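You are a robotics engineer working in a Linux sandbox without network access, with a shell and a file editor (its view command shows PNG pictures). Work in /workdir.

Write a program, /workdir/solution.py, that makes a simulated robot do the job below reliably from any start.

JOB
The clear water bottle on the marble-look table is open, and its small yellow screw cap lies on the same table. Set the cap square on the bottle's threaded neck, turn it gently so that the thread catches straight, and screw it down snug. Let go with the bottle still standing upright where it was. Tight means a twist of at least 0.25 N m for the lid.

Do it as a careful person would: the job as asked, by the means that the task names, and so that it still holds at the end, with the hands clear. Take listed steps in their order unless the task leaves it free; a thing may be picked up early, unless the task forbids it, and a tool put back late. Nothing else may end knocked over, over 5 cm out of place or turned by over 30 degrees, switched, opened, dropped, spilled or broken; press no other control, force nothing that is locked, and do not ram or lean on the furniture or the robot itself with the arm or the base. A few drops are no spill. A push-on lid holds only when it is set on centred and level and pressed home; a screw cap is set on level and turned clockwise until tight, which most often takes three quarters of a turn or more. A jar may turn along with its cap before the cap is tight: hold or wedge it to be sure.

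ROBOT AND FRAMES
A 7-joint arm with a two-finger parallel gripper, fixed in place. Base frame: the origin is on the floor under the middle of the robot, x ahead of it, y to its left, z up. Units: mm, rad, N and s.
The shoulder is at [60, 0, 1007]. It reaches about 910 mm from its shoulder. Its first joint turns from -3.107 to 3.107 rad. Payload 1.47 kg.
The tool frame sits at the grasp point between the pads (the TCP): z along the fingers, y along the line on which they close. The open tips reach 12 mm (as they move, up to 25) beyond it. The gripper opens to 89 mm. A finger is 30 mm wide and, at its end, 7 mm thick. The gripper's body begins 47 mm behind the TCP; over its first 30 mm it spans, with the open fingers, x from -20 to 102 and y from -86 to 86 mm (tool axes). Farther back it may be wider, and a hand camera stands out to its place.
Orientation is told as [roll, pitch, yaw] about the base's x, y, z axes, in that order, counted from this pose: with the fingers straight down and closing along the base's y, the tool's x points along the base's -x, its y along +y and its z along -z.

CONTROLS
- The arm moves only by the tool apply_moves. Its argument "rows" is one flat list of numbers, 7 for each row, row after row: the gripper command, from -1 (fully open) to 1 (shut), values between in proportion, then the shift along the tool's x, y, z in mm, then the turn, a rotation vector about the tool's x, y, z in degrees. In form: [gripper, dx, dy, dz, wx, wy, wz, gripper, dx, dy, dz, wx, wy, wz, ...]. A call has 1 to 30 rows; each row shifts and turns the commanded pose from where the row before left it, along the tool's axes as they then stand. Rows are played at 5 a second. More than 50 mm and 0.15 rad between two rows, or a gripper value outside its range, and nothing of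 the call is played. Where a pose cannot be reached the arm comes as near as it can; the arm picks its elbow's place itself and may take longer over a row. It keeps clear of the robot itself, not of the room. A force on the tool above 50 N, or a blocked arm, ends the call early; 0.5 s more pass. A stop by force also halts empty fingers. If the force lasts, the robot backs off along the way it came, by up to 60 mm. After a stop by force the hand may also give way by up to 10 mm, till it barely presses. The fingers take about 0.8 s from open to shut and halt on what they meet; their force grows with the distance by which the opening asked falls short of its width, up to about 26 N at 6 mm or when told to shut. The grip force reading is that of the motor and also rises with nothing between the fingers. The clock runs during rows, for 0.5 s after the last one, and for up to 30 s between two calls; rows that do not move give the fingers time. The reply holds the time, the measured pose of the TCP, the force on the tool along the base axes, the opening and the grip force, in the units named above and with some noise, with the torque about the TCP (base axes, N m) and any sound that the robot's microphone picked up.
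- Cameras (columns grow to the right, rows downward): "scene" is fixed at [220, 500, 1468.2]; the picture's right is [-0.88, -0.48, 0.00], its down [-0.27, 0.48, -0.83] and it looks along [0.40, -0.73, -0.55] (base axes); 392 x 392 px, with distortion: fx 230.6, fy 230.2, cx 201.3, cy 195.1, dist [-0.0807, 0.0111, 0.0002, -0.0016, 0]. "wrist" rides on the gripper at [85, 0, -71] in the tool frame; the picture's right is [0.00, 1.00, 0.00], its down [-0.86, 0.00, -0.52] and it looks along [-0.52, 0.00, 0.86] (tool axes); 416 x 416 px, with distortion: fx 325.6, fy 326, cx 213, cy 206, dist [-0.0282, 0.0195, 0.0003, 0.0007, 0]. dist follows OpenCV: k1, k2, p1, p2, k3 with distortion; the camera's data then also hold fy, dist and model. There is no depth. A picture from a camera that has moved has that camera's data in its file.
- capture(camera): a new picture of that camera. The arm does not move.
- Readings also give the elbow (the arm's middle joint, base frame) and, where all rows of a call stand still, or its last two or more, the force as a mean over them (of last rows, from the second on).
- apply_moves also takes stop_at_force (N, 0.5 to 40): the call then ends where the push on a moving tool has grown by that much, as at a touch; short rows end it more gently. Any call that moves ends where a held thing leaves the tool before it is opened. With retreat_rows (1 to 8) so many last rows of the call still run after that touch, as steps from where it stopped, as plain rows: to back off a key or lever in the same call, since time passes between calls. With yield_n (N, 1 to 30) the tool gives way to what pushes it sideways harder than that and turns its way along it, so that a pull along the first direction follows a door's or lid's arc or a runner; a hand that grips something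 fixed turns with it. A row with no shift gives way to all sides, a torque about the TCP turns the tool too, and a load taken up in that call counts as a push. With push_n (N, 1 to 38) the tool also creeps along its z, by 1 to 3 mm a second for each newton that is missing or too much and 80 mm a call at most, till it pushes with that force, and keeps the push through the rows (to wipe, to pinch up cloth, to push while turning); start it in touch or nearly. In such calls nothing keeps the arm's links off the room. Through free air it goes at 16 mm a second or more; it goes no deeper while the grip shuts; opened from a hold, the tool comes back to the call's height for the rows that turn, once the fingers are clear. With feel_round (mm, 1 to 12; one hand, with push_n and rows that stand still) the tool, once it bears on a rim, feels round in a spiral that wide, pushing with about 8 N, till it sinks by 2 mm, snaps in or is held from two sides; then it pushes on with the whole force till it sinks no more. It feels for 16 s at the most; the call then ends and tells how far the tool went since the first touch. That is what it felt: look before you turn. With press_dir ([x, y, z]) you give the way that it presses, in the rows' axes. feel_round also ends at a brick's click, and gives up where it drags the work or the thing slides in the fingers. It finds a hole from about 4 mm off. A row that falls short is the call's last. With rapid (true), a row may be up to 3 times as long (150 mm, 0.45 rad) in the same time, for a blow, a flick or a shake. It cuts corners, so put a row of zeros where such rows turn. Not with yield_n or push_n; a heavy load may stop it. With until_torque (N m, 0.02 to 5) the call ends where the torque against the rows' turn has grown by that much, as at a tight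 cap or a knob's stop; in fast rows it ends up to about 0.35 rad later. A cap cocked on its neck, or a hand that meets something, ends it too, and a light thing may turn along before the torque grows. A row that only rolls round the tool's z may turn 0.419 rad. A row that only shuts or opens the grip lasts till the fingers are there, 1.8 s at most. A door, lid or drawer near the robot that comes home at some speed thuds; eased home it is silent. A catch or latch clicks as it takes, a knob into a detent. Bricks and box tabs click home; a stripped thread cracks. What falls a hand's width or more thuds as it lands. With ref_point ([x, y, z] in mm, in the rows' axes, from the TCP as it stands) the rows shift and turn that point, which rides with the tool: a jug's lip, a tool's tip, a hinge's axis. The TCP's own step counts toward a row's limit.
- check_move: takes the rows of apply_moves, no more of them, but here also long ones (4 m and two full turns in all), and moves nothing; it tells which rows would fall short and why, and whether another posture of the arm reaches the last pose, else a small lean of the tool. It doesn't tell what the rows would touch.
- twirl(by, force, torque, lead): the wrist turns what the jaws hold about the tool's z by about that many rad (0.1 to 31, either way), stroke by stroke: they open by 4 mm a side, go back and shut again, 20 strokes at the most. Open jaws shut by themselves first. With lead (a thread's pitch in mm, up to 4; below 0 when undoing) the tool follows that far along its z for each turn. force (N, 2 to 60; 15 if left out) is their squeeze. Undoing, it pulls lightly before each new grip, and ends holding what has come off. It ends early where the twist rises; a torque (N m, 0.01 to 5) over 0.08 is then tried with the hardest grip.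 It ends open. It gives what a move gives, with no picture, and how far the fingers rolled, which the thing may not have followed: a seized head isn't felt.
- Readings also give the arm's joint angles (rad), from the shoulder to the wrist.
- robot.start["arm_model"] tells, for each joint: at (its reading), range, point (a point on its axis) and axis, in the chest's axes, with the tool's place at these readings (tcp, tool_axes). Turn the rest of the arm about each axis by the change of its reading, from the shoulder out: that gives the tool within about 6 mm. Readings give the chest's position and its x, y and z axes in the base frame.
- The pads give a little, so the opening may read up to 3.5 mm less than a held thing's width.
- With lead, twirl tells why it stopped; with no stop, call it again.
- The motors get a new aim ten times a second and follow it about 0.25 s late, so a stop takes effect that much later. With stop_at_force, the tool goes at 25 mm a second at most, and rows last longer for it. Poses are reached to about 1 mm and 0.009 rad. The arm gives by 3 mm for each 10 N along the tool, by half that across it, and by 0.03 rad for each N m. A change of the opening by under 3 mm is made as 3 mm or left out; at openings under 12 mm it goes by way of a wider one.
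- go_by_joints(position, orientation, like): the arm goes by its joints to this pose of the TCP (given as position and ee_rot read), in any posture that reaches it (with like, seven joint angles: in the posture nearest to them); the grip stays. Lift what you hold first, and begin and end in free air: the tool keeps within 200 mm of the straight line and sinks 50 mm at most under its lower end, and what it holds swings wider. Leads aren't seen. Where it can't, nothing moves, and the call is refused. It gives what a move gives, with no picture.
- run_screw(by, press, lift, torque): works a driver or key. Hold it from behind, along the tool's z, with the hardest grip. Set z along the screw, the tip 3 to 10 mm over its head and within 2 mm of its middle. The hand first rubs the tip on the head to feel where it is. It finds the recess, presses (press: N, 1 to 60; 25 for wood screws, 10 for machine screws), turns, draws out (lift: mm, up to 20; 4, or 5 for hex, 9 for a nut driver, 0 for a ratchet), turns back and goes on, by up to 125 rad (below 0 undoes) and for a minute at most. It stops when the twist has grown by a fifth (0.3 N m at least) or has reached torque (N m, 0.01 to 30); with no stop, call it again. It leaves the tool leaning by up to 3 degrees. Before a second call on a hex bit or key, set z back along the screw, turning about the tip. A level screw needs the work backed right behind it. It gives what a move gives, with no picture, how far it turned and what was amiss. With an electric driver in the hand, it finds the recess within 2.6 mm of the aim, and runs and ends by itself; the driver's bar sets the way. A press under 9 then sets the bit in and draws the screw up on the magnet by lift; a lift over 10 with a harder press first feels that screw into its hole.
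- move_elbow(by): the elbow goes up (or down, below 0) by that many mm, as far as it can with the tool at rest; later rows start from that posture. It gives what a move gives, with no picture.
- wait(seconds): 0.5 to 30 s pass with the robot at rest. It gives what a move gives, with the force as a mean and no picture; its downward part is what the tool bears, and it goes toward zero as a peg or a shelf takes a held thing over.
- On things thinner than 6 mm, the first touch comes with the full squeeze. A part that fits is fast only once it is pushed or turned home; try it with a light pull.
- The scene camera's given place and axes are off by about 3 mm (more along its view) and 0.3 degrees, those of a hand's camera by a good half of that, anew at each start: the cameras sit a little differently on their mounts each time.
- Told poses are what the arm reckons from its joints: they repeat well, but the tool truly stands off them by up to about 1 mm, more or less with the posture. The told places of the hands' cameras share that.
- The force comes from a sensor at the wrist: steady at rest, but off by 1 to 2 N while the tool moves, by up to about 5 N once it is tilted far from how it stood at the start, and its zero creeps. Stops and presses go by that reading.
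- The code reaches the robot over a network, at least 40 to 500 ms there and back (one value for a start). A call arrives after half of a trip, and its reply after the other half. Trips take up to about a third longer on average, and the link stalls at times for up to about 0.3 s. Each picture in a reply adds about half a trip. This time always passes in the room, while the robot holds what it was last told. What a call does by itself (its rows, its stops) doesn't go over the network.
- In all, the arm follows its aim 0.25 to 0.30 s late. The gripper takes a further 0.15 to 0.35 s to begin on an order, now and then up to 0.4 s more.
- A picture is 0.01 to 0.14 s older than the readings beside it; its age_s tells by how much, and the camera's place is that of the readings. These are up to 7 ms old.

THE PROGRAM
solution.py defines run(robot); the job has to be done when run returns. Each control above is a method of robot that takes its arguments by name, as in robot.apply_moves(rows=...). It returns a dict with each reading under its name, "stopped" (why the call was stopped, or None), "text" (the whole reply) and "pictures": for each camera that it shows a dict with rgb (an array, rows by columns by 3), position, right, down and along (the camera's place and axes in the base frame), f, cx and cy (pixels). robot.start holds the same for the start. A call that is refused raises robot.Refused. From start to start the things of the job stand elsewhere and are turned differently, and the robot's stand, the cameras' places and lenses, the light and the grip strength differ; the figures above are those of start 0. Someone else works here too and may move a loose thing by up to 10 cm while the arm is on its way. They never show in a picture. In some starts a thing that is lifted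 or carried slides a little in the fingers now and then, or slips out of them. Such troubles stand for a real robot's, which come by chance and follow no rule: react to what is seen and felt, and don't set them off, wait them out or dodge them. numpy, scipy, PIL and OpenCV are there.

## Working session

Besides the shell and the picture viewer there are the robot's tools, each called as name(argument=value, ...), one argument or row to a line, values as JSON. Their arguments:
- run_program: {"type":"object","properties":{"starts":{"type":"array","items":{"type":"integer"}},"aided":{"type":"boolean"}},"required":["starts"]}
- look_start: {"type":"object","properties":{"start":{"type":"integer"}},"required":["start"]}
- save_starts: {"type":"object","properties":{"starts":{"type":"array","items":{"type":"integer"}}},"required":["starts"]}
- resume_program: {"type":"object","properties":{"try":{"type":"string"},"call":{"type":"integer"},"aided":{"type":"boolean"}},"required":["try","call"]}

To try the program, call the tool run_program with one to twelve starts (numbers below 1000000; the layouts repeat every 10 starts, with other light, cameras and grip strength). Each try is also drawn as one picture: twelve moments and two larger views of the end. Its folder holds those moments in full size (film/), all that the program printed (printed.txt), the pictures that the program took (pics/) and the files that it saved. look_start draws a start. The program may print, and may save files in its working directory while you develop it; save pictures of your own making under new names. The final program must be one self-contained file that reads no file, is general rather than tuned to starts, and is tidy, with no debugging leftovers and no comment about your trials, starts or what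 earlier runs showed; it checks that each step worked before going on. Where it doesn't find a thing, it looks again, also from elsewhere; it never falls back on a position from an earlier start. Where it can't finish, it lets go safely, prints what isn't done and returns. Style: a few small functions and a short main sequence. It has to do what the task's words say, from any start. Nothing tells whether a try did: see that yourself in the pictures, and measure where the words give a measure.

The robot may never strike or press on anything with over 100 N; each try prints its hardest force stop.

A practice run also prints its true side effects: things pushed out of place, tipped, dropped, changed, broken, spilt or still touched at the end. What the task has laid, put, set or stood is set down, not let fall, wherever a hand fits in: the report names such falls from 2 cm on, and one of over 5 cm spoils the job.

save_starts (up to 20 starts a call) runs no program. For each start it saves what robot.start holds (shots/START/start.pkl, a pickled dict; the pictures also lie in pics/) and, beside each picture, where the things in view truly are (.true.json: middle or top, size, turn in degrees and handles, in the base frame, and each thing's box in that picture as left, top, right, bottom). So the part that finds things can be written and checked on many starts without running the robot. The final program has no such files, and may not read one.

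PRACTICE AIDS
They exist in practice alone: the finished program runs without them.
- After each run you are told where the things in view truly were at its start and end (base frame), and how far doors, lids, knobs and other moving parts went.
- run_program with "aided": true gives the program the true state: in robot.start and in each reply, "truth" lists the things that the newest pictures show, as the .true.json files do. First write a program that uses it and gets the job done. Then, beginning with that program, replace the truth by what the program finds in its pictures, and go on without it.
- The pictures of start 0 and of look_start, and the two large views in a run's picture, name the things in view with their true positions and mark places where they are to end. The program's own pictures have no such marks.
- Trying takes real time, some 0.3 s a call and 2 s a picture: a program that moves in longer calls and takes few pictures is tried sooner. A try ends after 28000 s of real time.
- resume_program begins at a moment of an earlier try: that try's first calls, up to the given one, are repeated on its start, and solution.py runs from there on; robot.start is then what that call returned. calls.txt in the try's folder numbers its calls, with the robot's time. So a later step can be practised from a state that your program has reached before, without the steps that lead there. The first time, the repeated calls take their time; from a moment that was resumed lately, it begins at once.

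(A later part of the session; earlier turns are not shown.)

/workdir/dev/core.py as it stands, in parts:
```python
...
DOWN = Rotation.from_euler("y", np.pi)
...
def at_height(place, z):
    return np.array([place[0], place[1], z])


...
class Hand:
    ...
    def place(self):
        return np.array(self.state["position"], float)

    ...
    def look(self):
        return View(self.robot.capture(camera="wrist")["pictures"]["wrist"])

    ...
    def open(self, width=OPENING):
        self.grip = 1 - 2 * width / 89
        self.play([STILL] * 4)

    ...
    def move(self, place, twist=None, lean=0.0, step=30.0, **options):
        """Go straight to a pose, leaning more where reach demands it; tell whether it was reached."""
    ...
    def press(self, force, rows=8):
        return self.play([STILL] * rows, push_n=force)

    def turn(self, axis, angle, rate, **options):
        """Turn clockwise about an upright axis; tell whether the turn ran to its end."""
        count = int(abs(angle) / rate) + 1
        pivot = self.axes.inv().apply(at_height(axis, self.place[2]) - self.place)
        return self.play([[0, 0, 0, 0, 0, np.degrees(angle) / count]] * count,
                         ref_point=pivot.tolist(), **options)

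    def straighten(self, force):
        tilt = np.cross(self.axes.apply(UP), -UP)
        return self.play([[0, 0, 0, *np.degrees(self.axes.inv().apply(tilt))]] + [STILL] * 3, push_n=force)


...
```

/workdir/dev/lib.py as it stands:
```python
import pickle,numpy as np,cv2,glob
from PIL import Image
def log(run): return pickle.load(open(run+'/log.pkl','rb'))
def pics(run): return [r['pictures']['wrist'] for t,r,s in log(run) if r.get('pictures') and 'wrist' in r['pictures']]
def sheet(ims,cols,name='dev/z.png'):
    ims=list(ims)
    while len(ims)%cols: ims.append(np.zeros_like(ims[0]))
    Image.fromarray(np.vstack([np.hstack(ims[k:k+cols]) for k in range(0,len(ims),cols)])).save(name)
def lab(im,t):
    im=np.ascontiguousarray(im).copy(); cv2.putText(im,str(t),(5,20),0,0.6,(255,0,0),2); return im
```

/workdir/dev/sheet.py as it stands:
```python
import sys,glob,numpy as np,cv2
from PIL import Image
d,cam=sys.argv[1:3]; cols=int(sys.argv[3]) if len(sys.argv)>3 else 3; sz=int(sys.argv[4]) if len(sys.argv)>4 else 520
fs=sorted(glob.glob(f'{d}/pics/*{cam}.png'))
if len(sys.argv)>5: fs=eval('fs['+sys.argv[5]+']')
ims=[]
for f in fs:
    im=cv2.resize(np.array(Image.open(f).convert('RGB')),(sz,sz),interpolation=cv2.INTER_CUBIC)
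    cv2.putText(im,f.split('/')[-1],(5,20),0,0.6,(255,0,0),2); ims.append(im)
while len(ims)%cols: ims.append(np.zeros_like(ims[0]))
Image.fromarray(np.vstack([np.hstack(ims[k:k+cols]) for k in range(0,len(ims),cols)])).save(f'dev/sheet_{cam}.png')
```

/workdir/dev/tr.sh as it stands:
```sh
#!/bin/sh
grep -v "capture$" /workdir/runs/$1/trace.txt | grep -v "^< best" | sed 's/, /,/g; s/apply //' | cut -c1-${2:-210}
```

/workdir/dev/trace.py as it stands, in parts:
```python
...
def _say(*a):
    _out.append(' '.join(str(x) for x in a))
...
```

View /workdir/runs/019_start1/film.png

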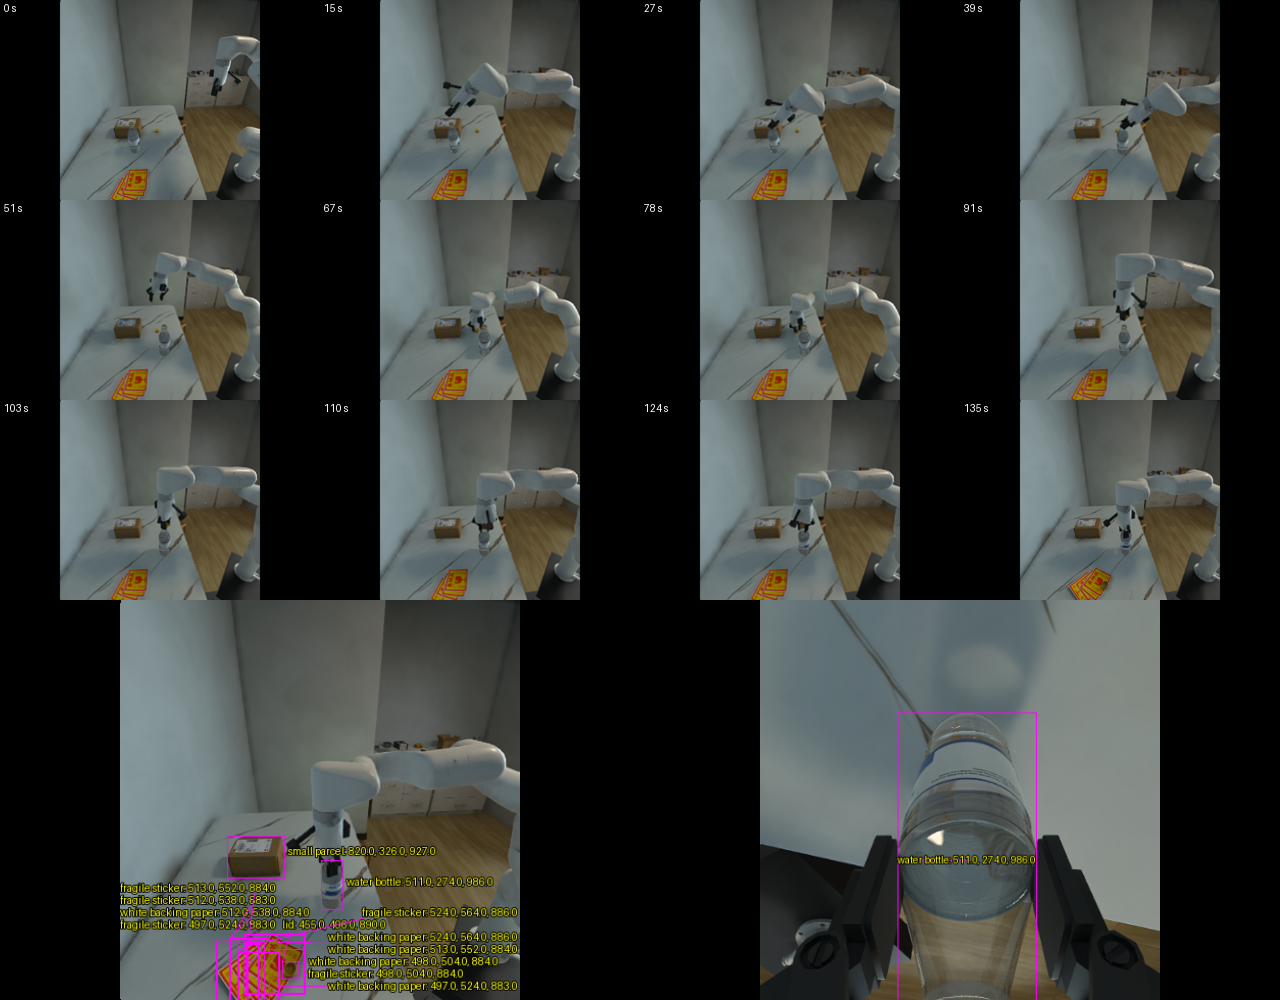

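```bash
cd /workdir; python dev/sheet.py runs/019_start1 wrist 4 420 4:; dev/tr.sh 019_start2 190 | sed -n '/> pick_cap/,$p'
```

```text
> pick_cap (.,.)
  8 18  t 16.2 [605.5,181.3,1159.9] [-0.01,0.021,2.862] j7 0.607 F [0.1,-0.1,-0.1] T [0.01,0.01,0.01] w 88.8 0.0 
        truth [('water',[401.0,223.0,986.0],-176.0,0),('lid',[601.0,177.0,886.0],-45.0,0)]
  9 4  t 18.6 [605.3,181.3,1160.2] [-0.01,0.023,2.862] j7 0.607 F [0.1,-0.1,-0.1] T [0.01,0.01,0.01] w 54.8 0.0 
  10 7 {'stop_at_force': 6} t 26.4 [604.9,181.3,995.6] [-0.003,-0.005,2.864] j7 0.604 F [0.1,-0.1,0.1] T [0.0,0.02,0.0] w 54.8 0.1 
< find_cap (.,875.622) = [598.87,180.0,875.62]
  12 15 {'stop_at_force': 5} t 31.1 [599.1,180.3,931.2] [0.003,0.005,2.864] j7 0.614 F [0.0,-0.1,-0.2] T [0.01,-0.01,0.0] w 54.8 0.1 
< find_cap (.,875.622) = [598.6,179.82,875.62]
  14 6 {'stop_at_force': 5} t 33.9 [598.4,179.9,907.6] [-0.003,0.002,2.864] j7 0.609 F [0.2,-0.2,-0.1] T [0.02,0.02,0.0] w 54.8 0.1 
  15 22 {'stop_at_force': 3} t 36.5 [598.6,179.5,902.1] [0.003,-0.002,2.864] j7 0.611 F [-0.3,-0.1,0.5] T [0.04,-0.01,0.01] w 54.8 0.1 stopped in row 8: the force on the tool changed by as m
  16 4  t 38.3 [598.2,180.2,908.1] [0.003,-0.002,2.864] j7 0.613 F [0.1,0.1,0.0] T [0.0,0.01,-0.01] w 54.8 0.0 
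< find_edge (.,[598.6,179.82,880.1],15.8,8) = [600.3,178.92,880.1]
  18 2  t 40.5 [601.1,178.3,908.4] [-0.007,0.004,2.864] j7 0.604 F [0.2,0.1,0.0] T [-0.02,0.02,0.0] w 54.8 0.1 
  19 4  t 42.6 [601.0,178.4,908.2] [-0.007,0.004,2.864] j7 0.604 F [0.2,0.0,0.0] T [-0.01,0.02,0.0] w 37.9 0.0 
  20 4  t 44.8 [601.0,178.4,908.3] [-0.007,0.004,2.864] j7 0.604 F [0.2,0.1,0.2] T [-0.02,0.02,0.0] w 31.2 28.1 
        truth [('water',[401.0,223.0,986.0],-176.0,0),('lid',[601.0,178.0,887.0],-45.0,0)]
  21 14  t 48.6 [600.6,179.3,1162.9] [0.0,0.009,2.864] j7 0.607 F [0.0,-0.1,0.0] T [0.02,0.0,-0.01] w 31.2 28.0 
        truth [('water',[401.0,223.0,986.0],-176.0,0),('lid',[601.0,179.0,1141.0],-45.0,0)]
< pick_cap  = None
> find_neck (.,.)
  22 8  t 51.2 [402.7,226.0,1162.6] [-0.003,0.005,-3.006] j7 0.421 F [0.0,0.1,-0.3] T [-0.02,-0.01,0.0] w 31.2 27.9 
        truth [('water',[401.0,223.0,986.0],-176.0,0),('lid',[403.0,226.0,1141.0],-21.0,0)]
< find_ring (.,[402.11,225.66,1079.6],30) = [402.11,225.66,1079.6]
< find_edge (.,[402.11,225.66,1079.6],15.2) = [401.71,225.06,1079.6]
  24 30  t 58.9 [402.9,226.2,1162.8] [0.004,0.004,0.143] j7 -2.697 F [0.3,0.0,-0.1] T [0.0,0.04,0.0] w 31.2 28.0 
        truth [('water',[401.0,223.0,986.0],-176.0,0),('lid',[403.0,226.0,1141.0],160.0,1)]
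< find_ring (.,[401.71,225.06,1079.6],30) = [399.71,221.06,1079.6]
< find_edge (.,[399.71,221.06,1079.6],15.2) = [400.41,221.56,1079.6]
< find_neck  = [401.06,223.31,1079.6]
> set_cap_on (.,[401.06,223.31,1079.6])
  26 7 {'stop_at_force': 5} t 62.1 [400.4,226.2,1130.3] [0.0,-0.003,0.15] j7 -2.698 F [0.0,0.0,0.0] T [0.01,0.0,0.0] w 31.2 27.5 
        truth [('water',[401.0,223.0,986.0],-176.0,0),('lid',[400.0,226.0,1109.0],160.0,1)]
  27 19 {'stop_at_force': 3} t 65.3 [399.8,226.6,1121.2] [0.0,-0.003,0.15] j7 -2.697 F [-0.1,-0.2,0.3] T [0.01,0.01,-0.01] w 31.2 28.1 stopped in row 11: the force on the tool changed by as 
        truth [('water',[401.0,223.0,986.0],-176.0,0),('lid',[400.0,227.0,1100.0],160.0,1)]
  28 3  t 66.8 [399.9,226.6,1124.5] [0.0,-0.003,0.15] j7 -2.697 F [0.1,0.0,-0.1] T [0.0,0.01,-0.01] w 31.2 27.7 
        truth [('water',[401.0,223.0,986.0],-176.0,0),('lid',[400.0,227.0,1103.0],160.0,1)]
< find_edge (.,[399.9,226.6,1096.8],15.8,6) = [401.0,225.5,1096.8]
< find_edge (.,[401.06,223.31,1079.6],15.2) = [400.56,221.51,1079.6]
  30 2  t 69.0 [399.4,222.9,1123.0] [0.002,0.005,0.141] j7 -2.697 F [0.2,0.0,-0.1] T [0.01,0.04,0.0] w 31.2 28.5 
        truth [('water',[401.0,223.0,986.0],-176.0,0),('lid',[399.0,223.0,1101.0],160.0,1)]
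  31 10 {'push_n': 4} t 72.0 [399.4,223.1,1121.1] [0.001,0.002,0.142] j7 -2.697 F [-0.2,-0.4,3.2] T [-0.02,-0.01,0.0] w 31.2 27.8 
        truth [('water',[401.0,223.0,986.0],-176.0,0),('lid',[399.0,223.0,1100.0],160.0,1)]
  32 3 {'push_n': 1} t 73.6 [399.4,222.8,1121.2] [0.001,0.004,0.142] j7 -2.697 F [0.2,0.4,2.5] T [0.01,-0.01,0.01] w 31.2 28.3 
        truth [('water',[401.0,223.0,987.0],-176.0,0),('lid',[399.0,223.0,1100.0],160.0,1)]
  33 3  t 75.2 [399.5,222.5,1123.8] [0.002,0.005,0.141] j7 -2.698 F [-0.2,0.0,-0.2] T [0.0,-0.04,0.0] w 31.2 27.9 
        truth [('water',[401.0,223.0,986.0],-176.0,0),('lid',[399.0,223.0,1102.0],160.0,1)]
< find_edge (.,[399.5,222.5,1096.1],15.8,6) = [400.4,221.9,1096.1]
< find_edge (.,[401.06,223.31,1079.6],15.2) = [400.36,221.51,1079.6]
  35 2  t 77.3 [399.3,222.5,1123.8] [0.0,-0.004,0.142] j7 -2.695 F [-0.1,0.0,-0.1] T [0.01,-0.02,0.01] w 31.2 28.5 
  36 10 {'push_n': 4} t 80.3 [399.4,222.6,1120.8] [0.0,-0.007,0.142] j7 -2.693 F [-0.1,-0.1,3.4] T [-0.03,-0.04,0.01] w 31.2 27.7 
        truth [('water',[401.0,223.0,986.0],-176.0,0),('lid',[399.0,223.0,1099.0],160.0,1)]
  37 3 {'push_n': 1} t 81.9 [399.4,222.6,1120.8] [0.0,-0.003,0.141] j7 -2.695 F [0.0,0.0,0.9] T [0.0,-0.02,0.0] w 31.2 28.0 
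  38 3  t 83.5 [399.5,222.7,1124.4] [0.0,-0.003,0.141] j7 -2.695 F [-0.1,0.0,-0.1] T [-0.01,-0.01,0.01] w 31.2 27.8 
        truth [('water',[401.0,223.0,986.0],-176.0,0),('lid',[399.0,223.0,1103.0],160.0,1)]
< find_edge (.,[399.5,222.7,1096.7],15.8,6) = [400.5,221.9,1096.7]
< find_edge (.,[401.06,223.31,1079.6],15.2) = [400.66,221.61,1079.6]
  40 2  t 85.7 [399.6,221.7,1123.0] [-0.005,0.007,0.141] j7 -2.695 F [0.3,0.3,0.1] T [-0.04,0.04,-0.01] w 31.2 28.0 
        truth [('water',[401.0,223.0,986.0],-176.0,0),('lid',[399.0,221.0,1101.0],160.0,0)]
  41 10 {'push_n': 4} t 88.7 [399.7,221.8,1121.0] [-0.004,0.002,0.141] j7 -2.697 F [-0.5,-0.6,3.3] T [0.06,0.01,0.01] w 31.2 28.1 
        truth [('water',[401.0,223.0,987.0],-176.0,0),('lid',[400.0,222.0,1099.0],160.0,0)]
  42 3 {'push_n': 1} t 90.4 [399.7,221.8,1121.0] [-0.005,0.005,0.141] j7 -2.695 F [0.0,-0.2,0.6] T [0.03,0.0,0.0] w 31.2 27.9 
        truth [('water',[401.0,223.0,986.0],-176.0,0),('lid',[400.0,222.0,1099.0],160.0,0)]
  43 3  t 92.0 [399.8,221.9,1124.2] [0.002,-0.005,0.141] j7 -2.697 F [-0.3,-0.1,-0.2] T [0.0,-0.04,-0.01] w 31.2 28.6 
        truth [('water',[401.0,223.0,986.0],-176.0,0),('lid',[400.0,222.0,1103.0],160.0,1)]
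        truth [('water',[401.0,223.0,986.0],-176.0,0),('lid',[400.0,222.0,1102.0],160.0,1)]
< find_edge (.,[399.8,221.9,1096.5],15.8,6) = [400.7,221.1,1096.5]
< find_edge (.,[401.06,223.31,1079.6],15.2) = [400.46,221.21,1079.6]
  45 2  t 94.1 [400.0,221.8,1123.1] [0.003,0.003,0.142] j7 -2.7 F [-0.3,-0.1,-0.2] T [0.01,-0.05,0.0] w 31.2 27.0 
  46 10 {'push_n': 4} t 97.1 [399.9,222.2,1120.8] [0.005,0.0,0.141] j7 -2.7 F [-0.2,-0.3,3.4] T [0.06,-0.05,0.0] w 31.2 27.9 
        truth [('water',[401.0,223.0,986.0],-176.0,0),('lid',[400.0,222.0,1099.0],160.0,1)]
  47 3 {'push_n': 1} t 98.7 [399.9,222.3,1120.8] [0.004,0.003,0.141] j7 -2.7 F [0.0,-0.1,0.8] T [0.04,-0.03,0.01] w 31.2 27.5 
  48 3  t 100.2 [399.8,222.2,1124.5] [-0.007,-0.003,0.141] j7 -2.693 F [-0.2,-0.1,0.0] T [0.02,-0.05,-0.01] w 31.2 27.8 
        truth [('water',[401.0,223.0,986.0],-176.0,0),('lid',[400.0,222.0,1103.0],160.0,1)]
< find_edge (.,[399.8,222.2,1096.8],15.8,6) = [400.4,221.3,1096.8]
< find_edge (.,[401.06,223.31,1079.6],15.2) = [400.26,221.71,1079.6]
  50 2  t 102.4 [398.9,222.8,1121.9] [0.004,0.005,0.141] j7 -2.697 F [-0.1,0.1,0.3] T [0.0,-0.03,-0.01] w 31.2 27.8 
        truth [('water',[401.0,223.0,986.0],-176.0,0),('lid',[399.0,223.0,1100.0],160.0,1)]
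  51 10 {'push_n': 4} t 105.4 [399.3,223.0,1121.2] [0.004,0.0,0.141] j7 -2.695 F [-0.3,-0.3,5.1] T [-0.05,-0.04,-0.01] w 31.2 28.4 
  52 3 {'push_n': 1} t 107.0 [399.4,223.0,1121.2] [0.004,0.003,0.142] j7 -2.697 F [-0.1,-0.2,0.7] T [0.01,-0.01,0.0] w 31.2 28.2 
  53 3  t 108.5 [399.2,222.2,1124.4] [-0.008,-0.003,0.141] j7 -2.691 F [-0.1,-0.2,0.0] T [0.03,-0.01,0.0] w 31.2 28.1 
        truth [('water',[401.0,223.0,986.0],-176.0,0),('lid',[399.0,222.0,1103.0],160.0,1)]
< find_edge (.,[399.2,222.2,1096.7],15.8,6) = [399.9,221.3,1096.7]
< find_edge (.,[401.06,223.31,1079.6],15.2) = [400.06,221.51,1079.6]
  55 2  t 110.6 [400.3,222.8,1122.7] [0.003,0.003,0.142] j7 -2.698 F [0.0,-0.2,0.0] T [0.02,-0.01,-0.01] w 31.2 28.0 
        truth [('water',[401.0,223.0,986.0],-176.0,0),('lid',[400.0,223.0,1101.0],160.0,1)]
  56 10 {'push_n': 4} t 113.6 [399.8,223.0,1114.6] [0.005,0.003,0.142] j7 -2.698 F [-0.4,0.5,3.1] T [0.03,0.06,0.01] w 31.2 27.6 
        truth [('water',[400.0,224.0,987.0],-175.0,0),('lid',[400.0,223.0,1093.0],159.0,0)]
< set_cap_on  = 1121.2
> run_down (.,[401.06,223.31,1079.6],1121.2)
  57 4 {'push_n': 11} t 115.4 [400.1,223.5,1114.5] [0.007,0.0,0.141] j7 -2.698 F [-1.2,0.9,10.9] T [-0.11,0.14,-0.02] w 31.2 28.5 
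        truth [('water',[400.0,224.0,987.0],-175.0,0),('lid',[400.0,224.0,1093.0],159.0,0)]
  58 28 {'push_n': 11,'until_torque': 0.07} t 126.0 [402.0,223.8,1112.4] [-0.006,0.005,-2.655] j7 0.044 F [-1.9,0.1,10.6] T [0.04,0.03,0.02] w 31.2 27.6 
        truth [('water',[402.0,224.0,987.0],179.0,0),('lid',[402.0,224.0,1091.0],0.0,0)]
  59 4 {'push_n': 11} t 127.8 [402.0,223.8,1112.4] [-0.006,0.005,-2.656] j7 0.045 F [-1.9,0.0,10.4] T [0.07,0.02,-0.02] w 30.8 28.4 
        truth [('water',[402.0,224.0,987.0],179.0,0),('lid',[402.0,224.0,1091.0],1.0,0)]
  60 21 {'push_n': 11,'until_torque': 0.07} t 137.2 [402.5,221.4,1111.6] [-0.001,0.0,1.88] j7 1.751 F [-0.3,-0.2,0.7] T [-0.03,0.02,-0.02] w 30.8 28.0 stopped in row 19: the torque grew by t
        truth [('water',[404.0,222.0,987.0],170.0,1),('lid',[403.0,221.0,1091.0],-99.0,1)]
< run_down  = None
> tighten (.,[401.06,223.31,1079.6],0.0)
  61 8 {'push_n': 38} t 139.8 [403.8,222.4,1110.5] [-0.031,0.0,1.879] j7 1.749 F [-3.8,-2.5,37.7] T [-0.2,0.17,0.01] w 31.2 28.0 
        truth [('water',[405.0,222.0,986.0],170.0,0),('lid',[405.0,222.0,1090.0],-99.0,0)]
  62 4 {'push_n': 38} t 141.6 [404.3,222.5,1110.1] [-0.009,-0.002,1.88] j7 1.752 F [-4.1,-2.6,38.6] T [-0.09,0.02,0.0] w 30.8 27.9 
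        truth [('water',[405.0,222.0,987.0],170.0,0),('lid',[405.0,222.0,1090.0],-99.0,0)]
  63 10 {'push_n': 38} t 144.6 [404.8,222.5,1109.1] [-0.005,-0.009,1.538] j7 2.082 F [0.0,0.7,37.6] T [0.01,-0.05,0.28] w 31.2 28.4 
        truth [('water',[405.0,223.0,986.0],165.0,0),('lid',[405.0,223.0,1090.0],-117.0,0)]
< tighten  = None
  64 8 {'push_n': 1} t 147.2 [402.9,220.5,1109.1] [0.017,-0.004,1.529] j7 2.089 F [0.5,1.1,0.8] T [0.25,-0.26,0.02] w 31.2 27.9 
        truth [('water',[402.0,221.0,987.0],165.0,0),('lid',[403.0,220.0,1090.0],-118.0,0)]
  65 4  t 149.4 [403.1,220.5,1109.1] [0.028,0.007,1.529] j7 2.096 F [-0.2,-0.2,0.1] T [0.02,-0.03,-0.01] w 55.2 0.0 
        truth [('water',[402.0,221.0,986.0],165.0,0),('lid',[402.0,221.0,1090.0],-118.0,0)]
  66 4  t 151.1 [402.1,220.4,1163.4] [-0.002,0.003,1.527] j7 2.11 F [-0.3,-0.1,0.0] T [0.02,-0.05,-0.01] w 55.2 0.0 
```

View /workdir/dev/sheet_wrist.png

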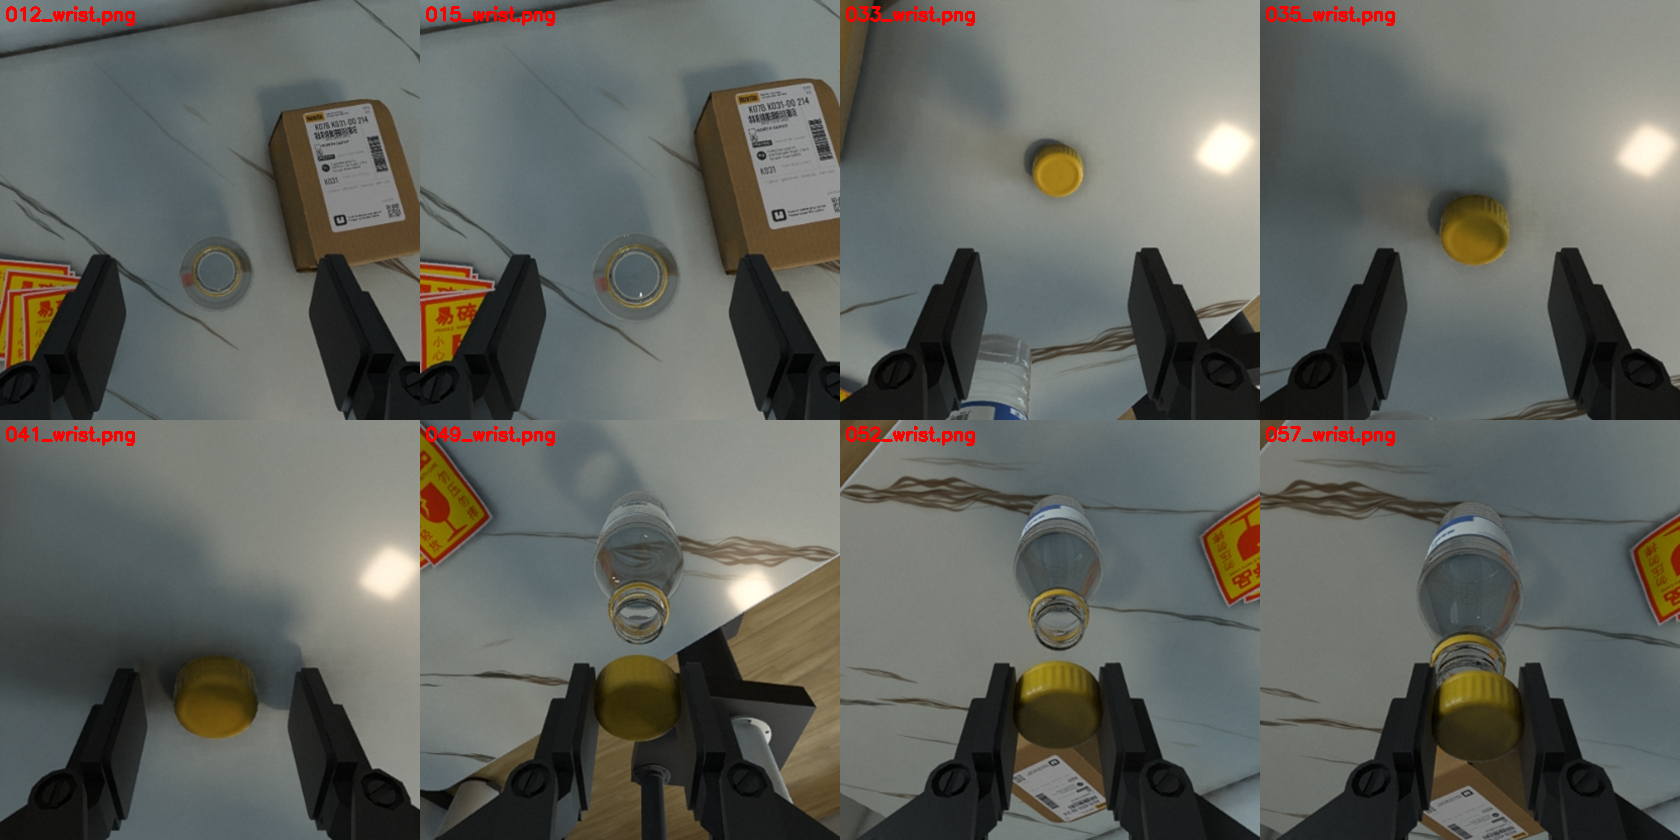

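```bash
cd /workdir; dev/tr.sh 019_start3 190 | sed -n '/< set_cap_on/,$p'; cat > dev/inhand.py <<'E'
import sys
from lib import *
from core import *
for run in sys.argv[1:]:
    out=[];last=None
    for n,(tag,r,s) in enumerate(log(run)):
        t=[t for t in r.get('truth') or [] if t['name']=='lid']
        if not t or not 20<s['grip_width']<35 or s['gripper_force']<10: continue
        R=Rotation.from_euler('xyz',s['ee_rot'])*DOWN
        q=R.inv().apply(np.array(t[0]['centre'])-s['position'])
        if np.abs(q).max()>60: continue
        if last is None or np.linalg.norm(q-last)>1.8: out.append((n,s['time'],q.round(1).tolist(),t[0]['tilt'])); last=q
    print(run,out)
E
python dev/inhand.py runs/019_* runs/01[3456]_start1
```

```text
< set_cap_on  = 1121.4
> run_down (.,[540.97,267.26,1080.4],1121.4)
  72 4 {'push_n': 11} t 112.8 [542.9,267.9,1114.7] [0.007,0.002,0.068] j7 -2.601 F [-0.5,0.8,10.8] T [-0.06,0.14,-0.05] w 31.2 28.9 
  73 28 {'push_n': 11,'until_torque': 0.07} t 122.2 [539.2,266.3,1112.9] [-0.002,0.01,-2.73] j7 0.134 F [1.5,1.1,11.0] T [0.02,-0.09,0.04] w 31.2 27.6 
        truth [('water',[541.0,267.0,987.0],168.0,0),('lid',[540.0,267.0,1091.0],-7.0,0)]
  74 4 {'push_n': 11} t 123.6 [539.2,266.2,1112.9] [-0.002,0.009,-2.731] j7 0.136 F [1.5,1.2,10.9] T [0.02,-0.04,0.0] w 31.2 28.1 
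  75 21 {'push_n': 11,'until_torque': 0.07} t 129.8 [540.6,267.3,1112.0] [-0.004,-0.002,1.991] j7 1.669 F [0.4,0.2,0.2] T [-0.01,0.03,-0.01] w 31.2 28.1 stopped in row 17: the torque grew by
        truth [('water',[541.0,266.0,987.0],164.0,0),('lid',[541.0,266.0,1090.0],-96.0,0)]
< run_down  = None
> tighten (.,[540.97,267.26,1080.4],0.0)
  76 8 {'push_n': 38} t 132.0 [541.1,267.8,1102.1] [-0.026,-0.002,1.995] j7 1.667 F [-2.7,-1.4,27.9] T [-0.16,0.26,-0.07] w 30.8 27.8 
        truth [('water',[542.0,266.0,986.0],164.0,0),('lid',[541.0,266.0,1090.0],-93.0,0)]
  77 4 {'push_n': 38} t 133.4 [541.1,267.9,1099.0] [-0.016,-0.002,1.993] j7 1.667 F [-3.3,-2.2,33.8] T [-0.11,0.11,-0.04] w 30.8 27.6 
        truth [('water',[542.0,266.0,987.0],164.0,0),('lid',[542.0,266.0,1090.0],-93.0,0)]
  78 10 {'push_n': 38} t 136.0 [541.7,269.4,1087.6] [-0.016,-0.004,1.657] j7 2.004 F [-1.4,-0.4,33.7] T [-0.07,0.04,0.18] w 30.8 28.1 
        truth [('water',[541.0,267.0,986.0],162.0,0),('lid',[541.0,267.0,1090.0],-107.0,0)]
  79 8 {'push_n': 38} t 138.2 [541.5,269.4,1084.6] [-0.005,-0.001,1.653] j7 2.005 F [-1.4,-0.4,38.4] T [-0.18,0.45,0.07] w 30.8 28.0 
  80 4 {'push_n': 38} t 139.6 [541.6,269.4,1084.6] [-0.003,-0.003,1.651] j7 2.007 F [-2.4,-0.9,38.0] T [-0.19,0.24,0.17] w 30.8 27.7 
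  81 10 {'push_n': 38} t 142.2 [543.2,269.4,1081.9] [-0.007,-0.009,1.309] j7 2.34 F [0.4,0.4,36.7] T [-0.15,-0.02,0.27] w 31.2 27.8 
        truth [('water',[543.0,267.0,986.0],151.0,0),('lid',[543.0,267.0,1090.0],-118.0,0)]
  82 8 {'push_n': 38} t 144.4 [543.2,269.4,1081.9] [-0.007,-0.01,1.307] j7 2.342 F [-0.6,0.3,38.0] T [-0.13,0.03,0.22] w 31.2 27.5 
  83 4 {'push_n': 38} t 145.8 [543.3,269.5,1081.8] [-0.007,-0.002,1.306] j7 2.346 F [1.1,0.9,38.7] T [-0.1,-0.03,0.22] w 31.2 27.5 
  84 10 {'push_n': 38} t 148.4 [544.3,267.7,1079.4] [0.002,-0.002,0.958] j7 2.681 F [-0.9,-1.7,37.6] T [-0.11,0.04,0.28] w 32.8 27.7 
        truth [('water',[543.0,266.0,986.0],131.0,0),('lid',[543.0,266.0,1090.0],-138.0,0)]
< tighten  = None
  85 8 {'push_n': 1} t 150.6 [542.9,266.8,1079.7] [0.016,0.031,0.946] j7 2.693 F [1.5,0.2,2.4] T [-0.01,-0.13,0.02] w 32.8 27.5 
        truth [('water',[541.0,265.0,987.0],130.0,1),('lid',[540.0,265.0,1090.0],-139.0,1)]
  86 4  t 152.6 [542.4,266.9,1079.1] [0.018,0.033,0.946] j7 2.695 F [0.2,0.1,0.0] T [-0.02,0.02,0.0] w 54.5 0.1 
        truth [('water',[543.0,265.0,986.0],130.0,0),('lid',[543.0,265.0,1090.0],-139.0,0)]
  87 6  t 154.3 [542.5,267.2,1163.4] [0.0,0.003,0.946] j7 2.693 F [0.3,0.0,0.1] T [0.01,0.04,0.0] w 54.5 0.0 
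runs/019_start1 [(34, 77.6, [1.6, -0.3, 20.9], 0), (35, 81.2, [1.3, -0.7, 18.3], 12), (38, 90.8, [2.4, 1.2, 14.5], 0), (40, 93.6, [2.6, 0.8, 8.7], 0), (48, 110.3, [1.7, -0.4, -6.3], 57), (49, 111.9, [2.2, -0.1, -8.1], 59)]
runs/019_start2 [(20, 44.8, [0.0, 0.5, 21.3], 0), (63, 144.6, [-0.3, -0.1, 19.1], 0)]
runs/019_start3 [(20, 39.2, [1.3, 0.0, 21.5], 0), (76, 132.0, [1.6, 1.1, 12.1], 0), (77, 133.4, [2.1, 0.1, 9.0], 0), (78, 136.0, [2.3, 0.9, -2.4], 0), (79, 138.2, [2.3, 0.7, -5.4], 0), (81, 142.2, [2.3, -0.5, -8.1], 0), (84, 148.4, [2.1, 0.1, -10.6], 0), (85, 150.6, [3.5, 1.5, -10.2], 1)]Traceback (most recent call last):
  File "/workdir/dev/inhand.py", line 6, in <module>
    for n,(tag,r,s) in enumerate(log(run)):
                                 ~~~^^^^^
  File "/workdir/dev/lib.py", line 3, in log
    def log(run): return pickle.load(open(run+'/log.pkl','rb'))
                                     ~~~~^^^^^^^^^^^^^^^^^^^^^
FileNotFoundError: [Errno 2] No such file or directory: 'runs/013_start1/log.pkl'
```

```bash
cd /workdir; sed -n '73,78p' runs/019_start3/calls.txt | cut -c1-150; cat > dev/mk.sh <<'E'
#!/bin/sh
cd /workdir/dev; cat core.py $1 trace.py > /workdir/solution.py
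E
cat > dev/x1.py <<'E'

def run(robot):
    hand = Hand(robot)
    axis = at_height(hand.place, 1080.)
    axis[:2] = 541, 266.3
    z = hand.place[2]
    hand.open(44)
    for gap in (24, 16, 20, 27):
        _say('GAP', gap)
        hand.move(at_height(axis, z + 17), 0.0, step=5)
        hand.open(gap)
        hand.press(6, 6)
        hand.look()
        hand.press(38)
        hand.straighten(38)
        hand.turn(axis, 0.45, 0.035, push_n=38)
        hand.press(1)
        hand.move(at_height(hand.place, z + 17), step=3)
        hand.open(44)
E
dev/mk.sh x1.py
```

```text
73 122.2 s apply_moves
74 123.6 s apply_moves
75 129.8 s apply_moves
76 132.0 s apply_moves
77 133.4 s apply_moves
78 136.0 s apply_moves
```

resume_program(
  try="019_start3",
  call=75,
  aided=true,
)

```text
start 3: the program ran to its end; ended at 207 s after 41 calls; force stops 0; side effects: none; picture: runs/020_start3/film.png
truly, at the start (base frame, mm): water bottle middle [542.0, 268.0, 986.0], turned 168.0 degrees
truly, at the end (base frame, mm): water bottle middle [546.0, 267.0, 986.0], turned 86.0 degrees; lid middle [546.0, 267.0, 1090.0], turned 168.0 degrees; small parcel middle [820.0, 396.0, 927.0], turned -47.0 degrees; white backing paper middle [506.0, 575.0, 884.0], its own corners [[433.0, 580.0, 885.0], [501.0, 503.0, 897.0], [579.0, 570.0, 890.0], [511.0, 648.0, 884.0]], 100% lying open; fragile sticker middle [506.0, 575.0, 884.0], its own corners [[436.0, 579.0, 885.0], [501.0, 507.0, 897.0], [576.0, 570.0, 889.0], [511.0, 645.0, 883.0]], 100% lying open; white backing paper middle [496.0, 592.0, 883.0], its own corners [[423.0, 602.0, 886.0], [486.0, 520.0, 889.0], [568.0, 582.0, 886.0], [506.0, 665.0, 885.0]], 100% lying open; fragile sticker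 middle [496.0, 592.0, 883.0], its own corners [[426.0, 602.0, 886.0], [486.0, 523.0, 888.0], [566.0, 583.0, 886.0], [505.0, 662.0, 885.0]], 100% lying open; white backing paper middle [503.0, 611.0, 883.0], its own corners [[433.0, 633.0, 885.0], [481.0, 541.0, 884.0], [573.0, 589.0, 886.0], [526.0, 681.0, 888.0]], 100% lying open; fragile sticker middle [503.0, 611.0, 883.0], its own corners [[436.0, 633.0, 885.0], [482.0, 544.0, 884.0], [570.0, 590.0, 886.0], [525.0, 678.0, 888.0]], 100% lying open; white backing paper middle [498.0, 625.0, 883.0], its own corners [[426.0, 639.0, 886.0], [483.0, 553.0, 883.0], [569.0, 610.0, 886.0], [512.0, 696.0, 891.0]], 100% lying open; fragile sticker middle [498.0, 625.0, 883.0], its own corners [[429.0, 639.0, 886.0], [483.0, 555.0, 882.0], [567.0, 610.0, 885.0], [512.0, 693.0, 890.0]], 100% lying open; white backing paper middle [502.0, 640.0, 884.0], its own corners [[523.0, 709.0, 896.0], [432.0, 660.0, 891.0], [481.0, 569.0, 881.0], [572.0, 619.0, 887.0]], 100% lying open; fragile sticker middle [502.0, 640.0, 884.0], its own corners [[522.0, 706.0, 895.0], [435.0, 659.0, 890.0], [482.0, 572.0, 881.0], [569.0, 619.0, 887.0]], 100% lying open
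```

```bash
cd /workdir; dev/tr.sh 020_start3 200; python dev/sheet.py runs/020_start3 wrist 4 420 -4:
```

```text
  1 4  t 131.6 [540.6,267.3,1112.0] [-0.004,-0.002,1.997] j7 1.665 F [0.0,0.2,-0.1] T [-0.02,-0.01,0.0] w 43.6 0.1 
        truth [('water',[541.0,266.0,986.0],165.0,0),('lid',[541.0,266.0,1090.0],-95.0,0)]
GAP 24
  2 17  t 135.6 [541.4,267.0,1128.9] [-0.002,0.004,-2.634] j7 0.044 F [0.1,-0.1,-0.1] T [0.01,0.01,0.0] w 43.6 0.0 
  3 4  t 137.8 [541.3,267.0,1128.9] [-0.002,0.004,-2.634] j7 0.044 F [0.1,-0.1,0.1] T [0.03,0.01,0.0] w 24.4 0.2 
  4 6 {'push_n': 6} t 139.6 [541.5,266.3,1122.3] [-0.002,0.01,-2.634] j7 0.042 F [-0.1,-0.2,6.3] T [0.01,0.02,0.01] w 24.4 0.1 
  6 8 {'push_n': 38} t 142.4 [541.0,266.2,1122.1] [0.0,0.035,-2.637] j7 0.042 F [-3.6,-2.9,40.6] T [-0.11,0.28,0.03] w 22.8 7.7 
        truth [('water',[541.0,266.0,987.0],165.0,0),('lid',[541.0,266.0,1090.0],-95.0,0)]
  7 4 {'push_n': 38} t 143.8 [541.6,266.5,1121.9] [0.0,0.007,-2.637] j7 0.045 F [-0.9,-1.3,37.1] T [-0.07,0.07,0.02] w 22.8 7.6 
        truth [('water',[541.0,266.0,986.0],165.0,0),('lid',[541.0,266.0,1090.0],-95.0,0)]
  8 13 {'push_n': 38} t 147.0 [541.6,268.1,1121.8] [-0.004,0.011,-3.075] j7 0.476 F [-0.8,0.2,38.2] T [-0.03,0.09,0.32] w 22.0 5.5 
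        truth [('water',[541.0,268.0,986.0],154.0,0),('lid',[541.0,268.0,1090.0],-120.0,0)]
  9 8 {'push_n': 1} t 148.6 [542.4,266.5,1122.8] [0.007,-0.024,-3.084] j7 0.483 F [-0.1,0.4,0.4] T [0.0,-0.03,0.0] w 24.4 0.1 stopped in row 6: the held thing left the tool; the commanded pose is now 
        truth [('water',[542.0,268.0,987.0],154.0,0),('lid',[542.0,268.0,1090.0],-120.0,0)]
  10 4  t 150.0 [542.6,266.7,1128.7] [-0.001,0.004,-3.084] j7 0.483 F [0.3,0.0,-0.3] T [0.0,0.04,0.01] w 24.4 0.0 
        truth [('water',[542.0,268.0,986.0],154.0,0),('lid',[542.0,268.0,1090.0],-120.0,0)]
  11 4  t 152.2 [542.6,266.7,1128.7] [-0.001,0.004,-3.084] j7 0.483 F [0.2,-0.1,-0.3] T [0.02,0.02,0.0] w 44.4 0.1 
GAP 16
  12 6  t 154.0 [541.0,266.5,1129.3] [-0.002,-0.002,-2.635] j7 0.045 F [0.1,0.1,0.0] T [-0.02,0.0,0.0] w 44.4 0.2 
  13 4  t 156.0 [540.9,266.4,1129.4] [-0.002,-0.002,-2.635] j7 0.045 F [0.1,0.1,-0.1] T [-0.02,0.01,0.0] w 16.4 0.1 
  14 6 {'push_n': 6} t 157.8 [540.4,266.6,1122.4] [0.0,0.005,-2.636] j7 0.044 F [-0.6,-0.2,6.2] T [-0.04,0.04,0.01] w 16.4 0.1 
        truth [('water',[542.0,268.0,987.0],154.0,0),('lid',[542.0,268.0,1090.0],-120.0,0)]
  16 8 {'push_n': 38} t 160.9 [539.8,266.8,1121.1] [-0.002,0.029,-2.637] j7 0.042 F [-2.6,-0.6,37.1] T [-0.15,0.37,-0.02] w 14.4 4.1 
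        truth [('water',[542.0,268.0,986.0],154.0,0),('lid',[542.0,268.0,1090.0],-120.0,0)]
  17 4 {'push_n': 38} t 162.3 [540.2,267.5,1120.9] [0.005,0.007,-2.636] j7 0.049 F [-4.4,-1.5,37.4] T [-0.03,0.12,-0.01] w 14.4 5.0 
        truth [('water',[542.0,268.0,987.0],154.0,0),('lid',[542.0,268.0,1090.0],-120.0,0)]
  18 13 {'push_n': 38} t 165.4 [542.0,267.3,1120.5] [-0.002,0.014,-3.074] j7 0.473 F [-0.9,0.3,37.9] T [0.0,0.15,0.31] w 14.8 5.1 
        truth [('water',[544.0,267.0,986.0],132.0,0),('lid',[544.0,267.0,1090.0],-144.0,0)]
  19 8 {'push_n': 1} t 167.3 [543.0,265.6,1123.0] [0.014,-0.017,-3.086] j7 0.485 F [0.0,-0.4,1.2] T [-0.01,-0.03,0.0] w 16.4 0.0 stopped in row 7: the held thing left the tool; the commanded pose is n
        truth [('water',[544.0,269.0,987.0],131.0,1),('lid',[544.0,270.0,1090.0],-144.0,1)]
  20 4  t 168.7 [543.3,266.6,1127.9] [-0.002,-0.005,-3.084] j7 0.482 F [0.0,0.1,-0.1] T [-0.02,0.0,0.0] w 16.4 0.0 
        truth [('water',[544.0,267.0,986.0],131.0,0),('lid',[544.0,267.0,1090.0],-144.0,0)]
  21 4  t 170.5 [543.3,266.6,1127.9] [-0.002,-0.005,-3.084] j7 0.482 F [0.1,0.0,-0.1] T [0.0,0.01,0.01] w 44.4 0.1 
GAP 20
  22 6  t 172.3 [540.5,265.9,1129.1] [-0.002,0.002,-2.634] j7 0.04 F [0.2,0.1,-0.1] T [-0.01,0.03,-0.01] w 44.4 0.0 
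  23 4  t 174.3 [540.5,266.0,1129.1] [-0.002,0.002,-2.634] j7 0.04 F [0.2,0.1,-0.1] T [-0.01,0.03,0.0] w 20.4 0.0 
  24 6 {'push_n': 6} t 176.1 [540.1,266.3,1122.3] [0.0,0.009,-2.634] j7 0.04 F [-0.4,-0.1,6.4] T [-0.03,0.0,0.01] w 20.4 1.0 
  26 8 {'push_n': 38} t 179.0 [539.7,266.2,1121.9] [0.003,0.033,-2.635] j7 0.042 F [-3.1,-2.3,38.5] T [-0.12,0.24,0.01] w 18.4 8.4 
  27 4 {'push_n': 38} t 180.4 [540.3,266.5,1121.8] [0.0,0.01,-2.636] j7 0.044 F [-3.7,-2.9,38.6] T [-0.05,0.07,0.02] w 18.4 5.0 
        truth [('water',[544.0,267.0,987.0],131.0,0),('lid',[544.0,267.0,1090.0],-144.0,0)]
  28 13 {'push_n': 38} t 183.6 [541.8,266.6,1121.7] [-0.007,0.015,-3.07] j7 0.468 F [0.8,-0.4,37.9] T [-0.03,0.0,0.29] w 17.6 3.6 
        truth [('water',[546.0,266.0,986.0],109.0,0),('lid',[546.0,266.0,1090.0],-168.0,0)]
  29 8 {'push_n': 1} t 185.4 [541.9,265.8,1122.8] [0.005,-0.021,-3.082] j7 0.48 F [0.0,0.0,-0.1] T [0.0,0.0,0.0] w 19.6 0.0 stopped in row 6: the held thing left the tool; the commanded pose is now th
        truth [('water',[546.0,266.0,986.0],108.0,0),('lid',[546.0,266.0,1090.0],-168.0,0)]
  30 4  t 186.8 [542.3,266.3,1129.6] [0.0,-0.005,-3.081] j7 0.48 F [0.0,-0.1,-0.2] T [0.02,0.01,-0.01] w 19.6 0.0 
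  31 4  t 188.8 [542.3,266.3,1129.6] [0.0,-0.005,-3.081] j7 0.48 F [0.1,0.0,-0.3] T [0.01,0.01,0.0] w 43.6 0.0 
GAP 27
  32 6  t 190.6 [540.6,266.3,1128.6] [0.0,0.003,-2.637] j7 0.045 F [0.1,0.1,0.0] T [-0.01,0.0,0.01] w 43.6 0.1 
  33 4  t 192.3 [540.7,266.3,1128.5] [0.0,0.003,-2.637] j7 0.047 F [0.1,0.0,0.0] T [0.01,0.0,0.0] w 26.8 0.1 
  34 6 {'push_n': 6} t 194.1 [540.7,266.5,1121.9] [0.003,0.01,-2.639] j7 0.047 F [0.0,-0.2,5.9] T [-0.09,-0.02,0.0] w 26.8 0.4 
  36 8 {'push_n': 38} t 197.0 [540.7,265.8,1121.7] [0.011,0.044,-2.641] j7 0.047 F [-4.1,-3.8,40.3] T [-0.27,0.05,0.05] w 24.0 10.7 
        truth [('water',[546.0,267.0,987.0],108.0,0),('lid',[546.0,267.0,1090.0],-168.0,0)]
  37 4 {'push_n': 38} t 198.4 [541.6,265.4,1121.3] [-0.005,0.007,-2.639] j7 0.044 F [-2.5,-3.4,39.9] T [-0.08,-0.11,-0.01] w 25.2 5.4 
        truth [('water',[546.0,266.0,987.0],108.0,0),('lid',[546.0,266.0,1090.0],-168.0,0)]
  38 13 {'push_n': 38} t 201.6 [541.5,268.7,1121.2] [-0.01,0.005,-3.068] j7 0.468 F [-0.1,1.7,37.8] T [0.15,-0.15,0.3] w 25.6 6.4 
        truth [('water',[546.0,268.0,986.0],87.0,0),('lid',[546.0,268.0,1090.0],169.0,0)]
  39 8 {'push_n': 1} t 203.6 [541.8,266.3,1122.8] [0.005,-0.04,-3.084] j7 0.482 F [0.1,-0.2,0.4] T [-0.03,-0.02,-0.01] w 27.2 0.1 stopped in row 8: the held thing left the tool; the commanded pose is 
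        truth [('water',[546.0,268.0,987.0],86.0,0),('lid',[546.0,268.0,1090.0],168.0,0)]
  40 4  t 205.0 [542.2,266.8,1129.2] [0.002,0.0,-3.084] j7 0.483 F [0.0,0.0,-0.2] T [0.0,-0.01,0.0] w 27.2 0.1 
        truth [('water',[546.0,267.0,986.0],86.0,0),('lid',[546.0,267.0,1090.0],168.0,0)]
  41 4  t 207.0 [542.1,266.8,1129.2] [0.002,0.0,-3.084] j7 0.483 F [0.1,0.0,-0.2] T [0.02,0.01,0.0] w 44.4 0.0 
```

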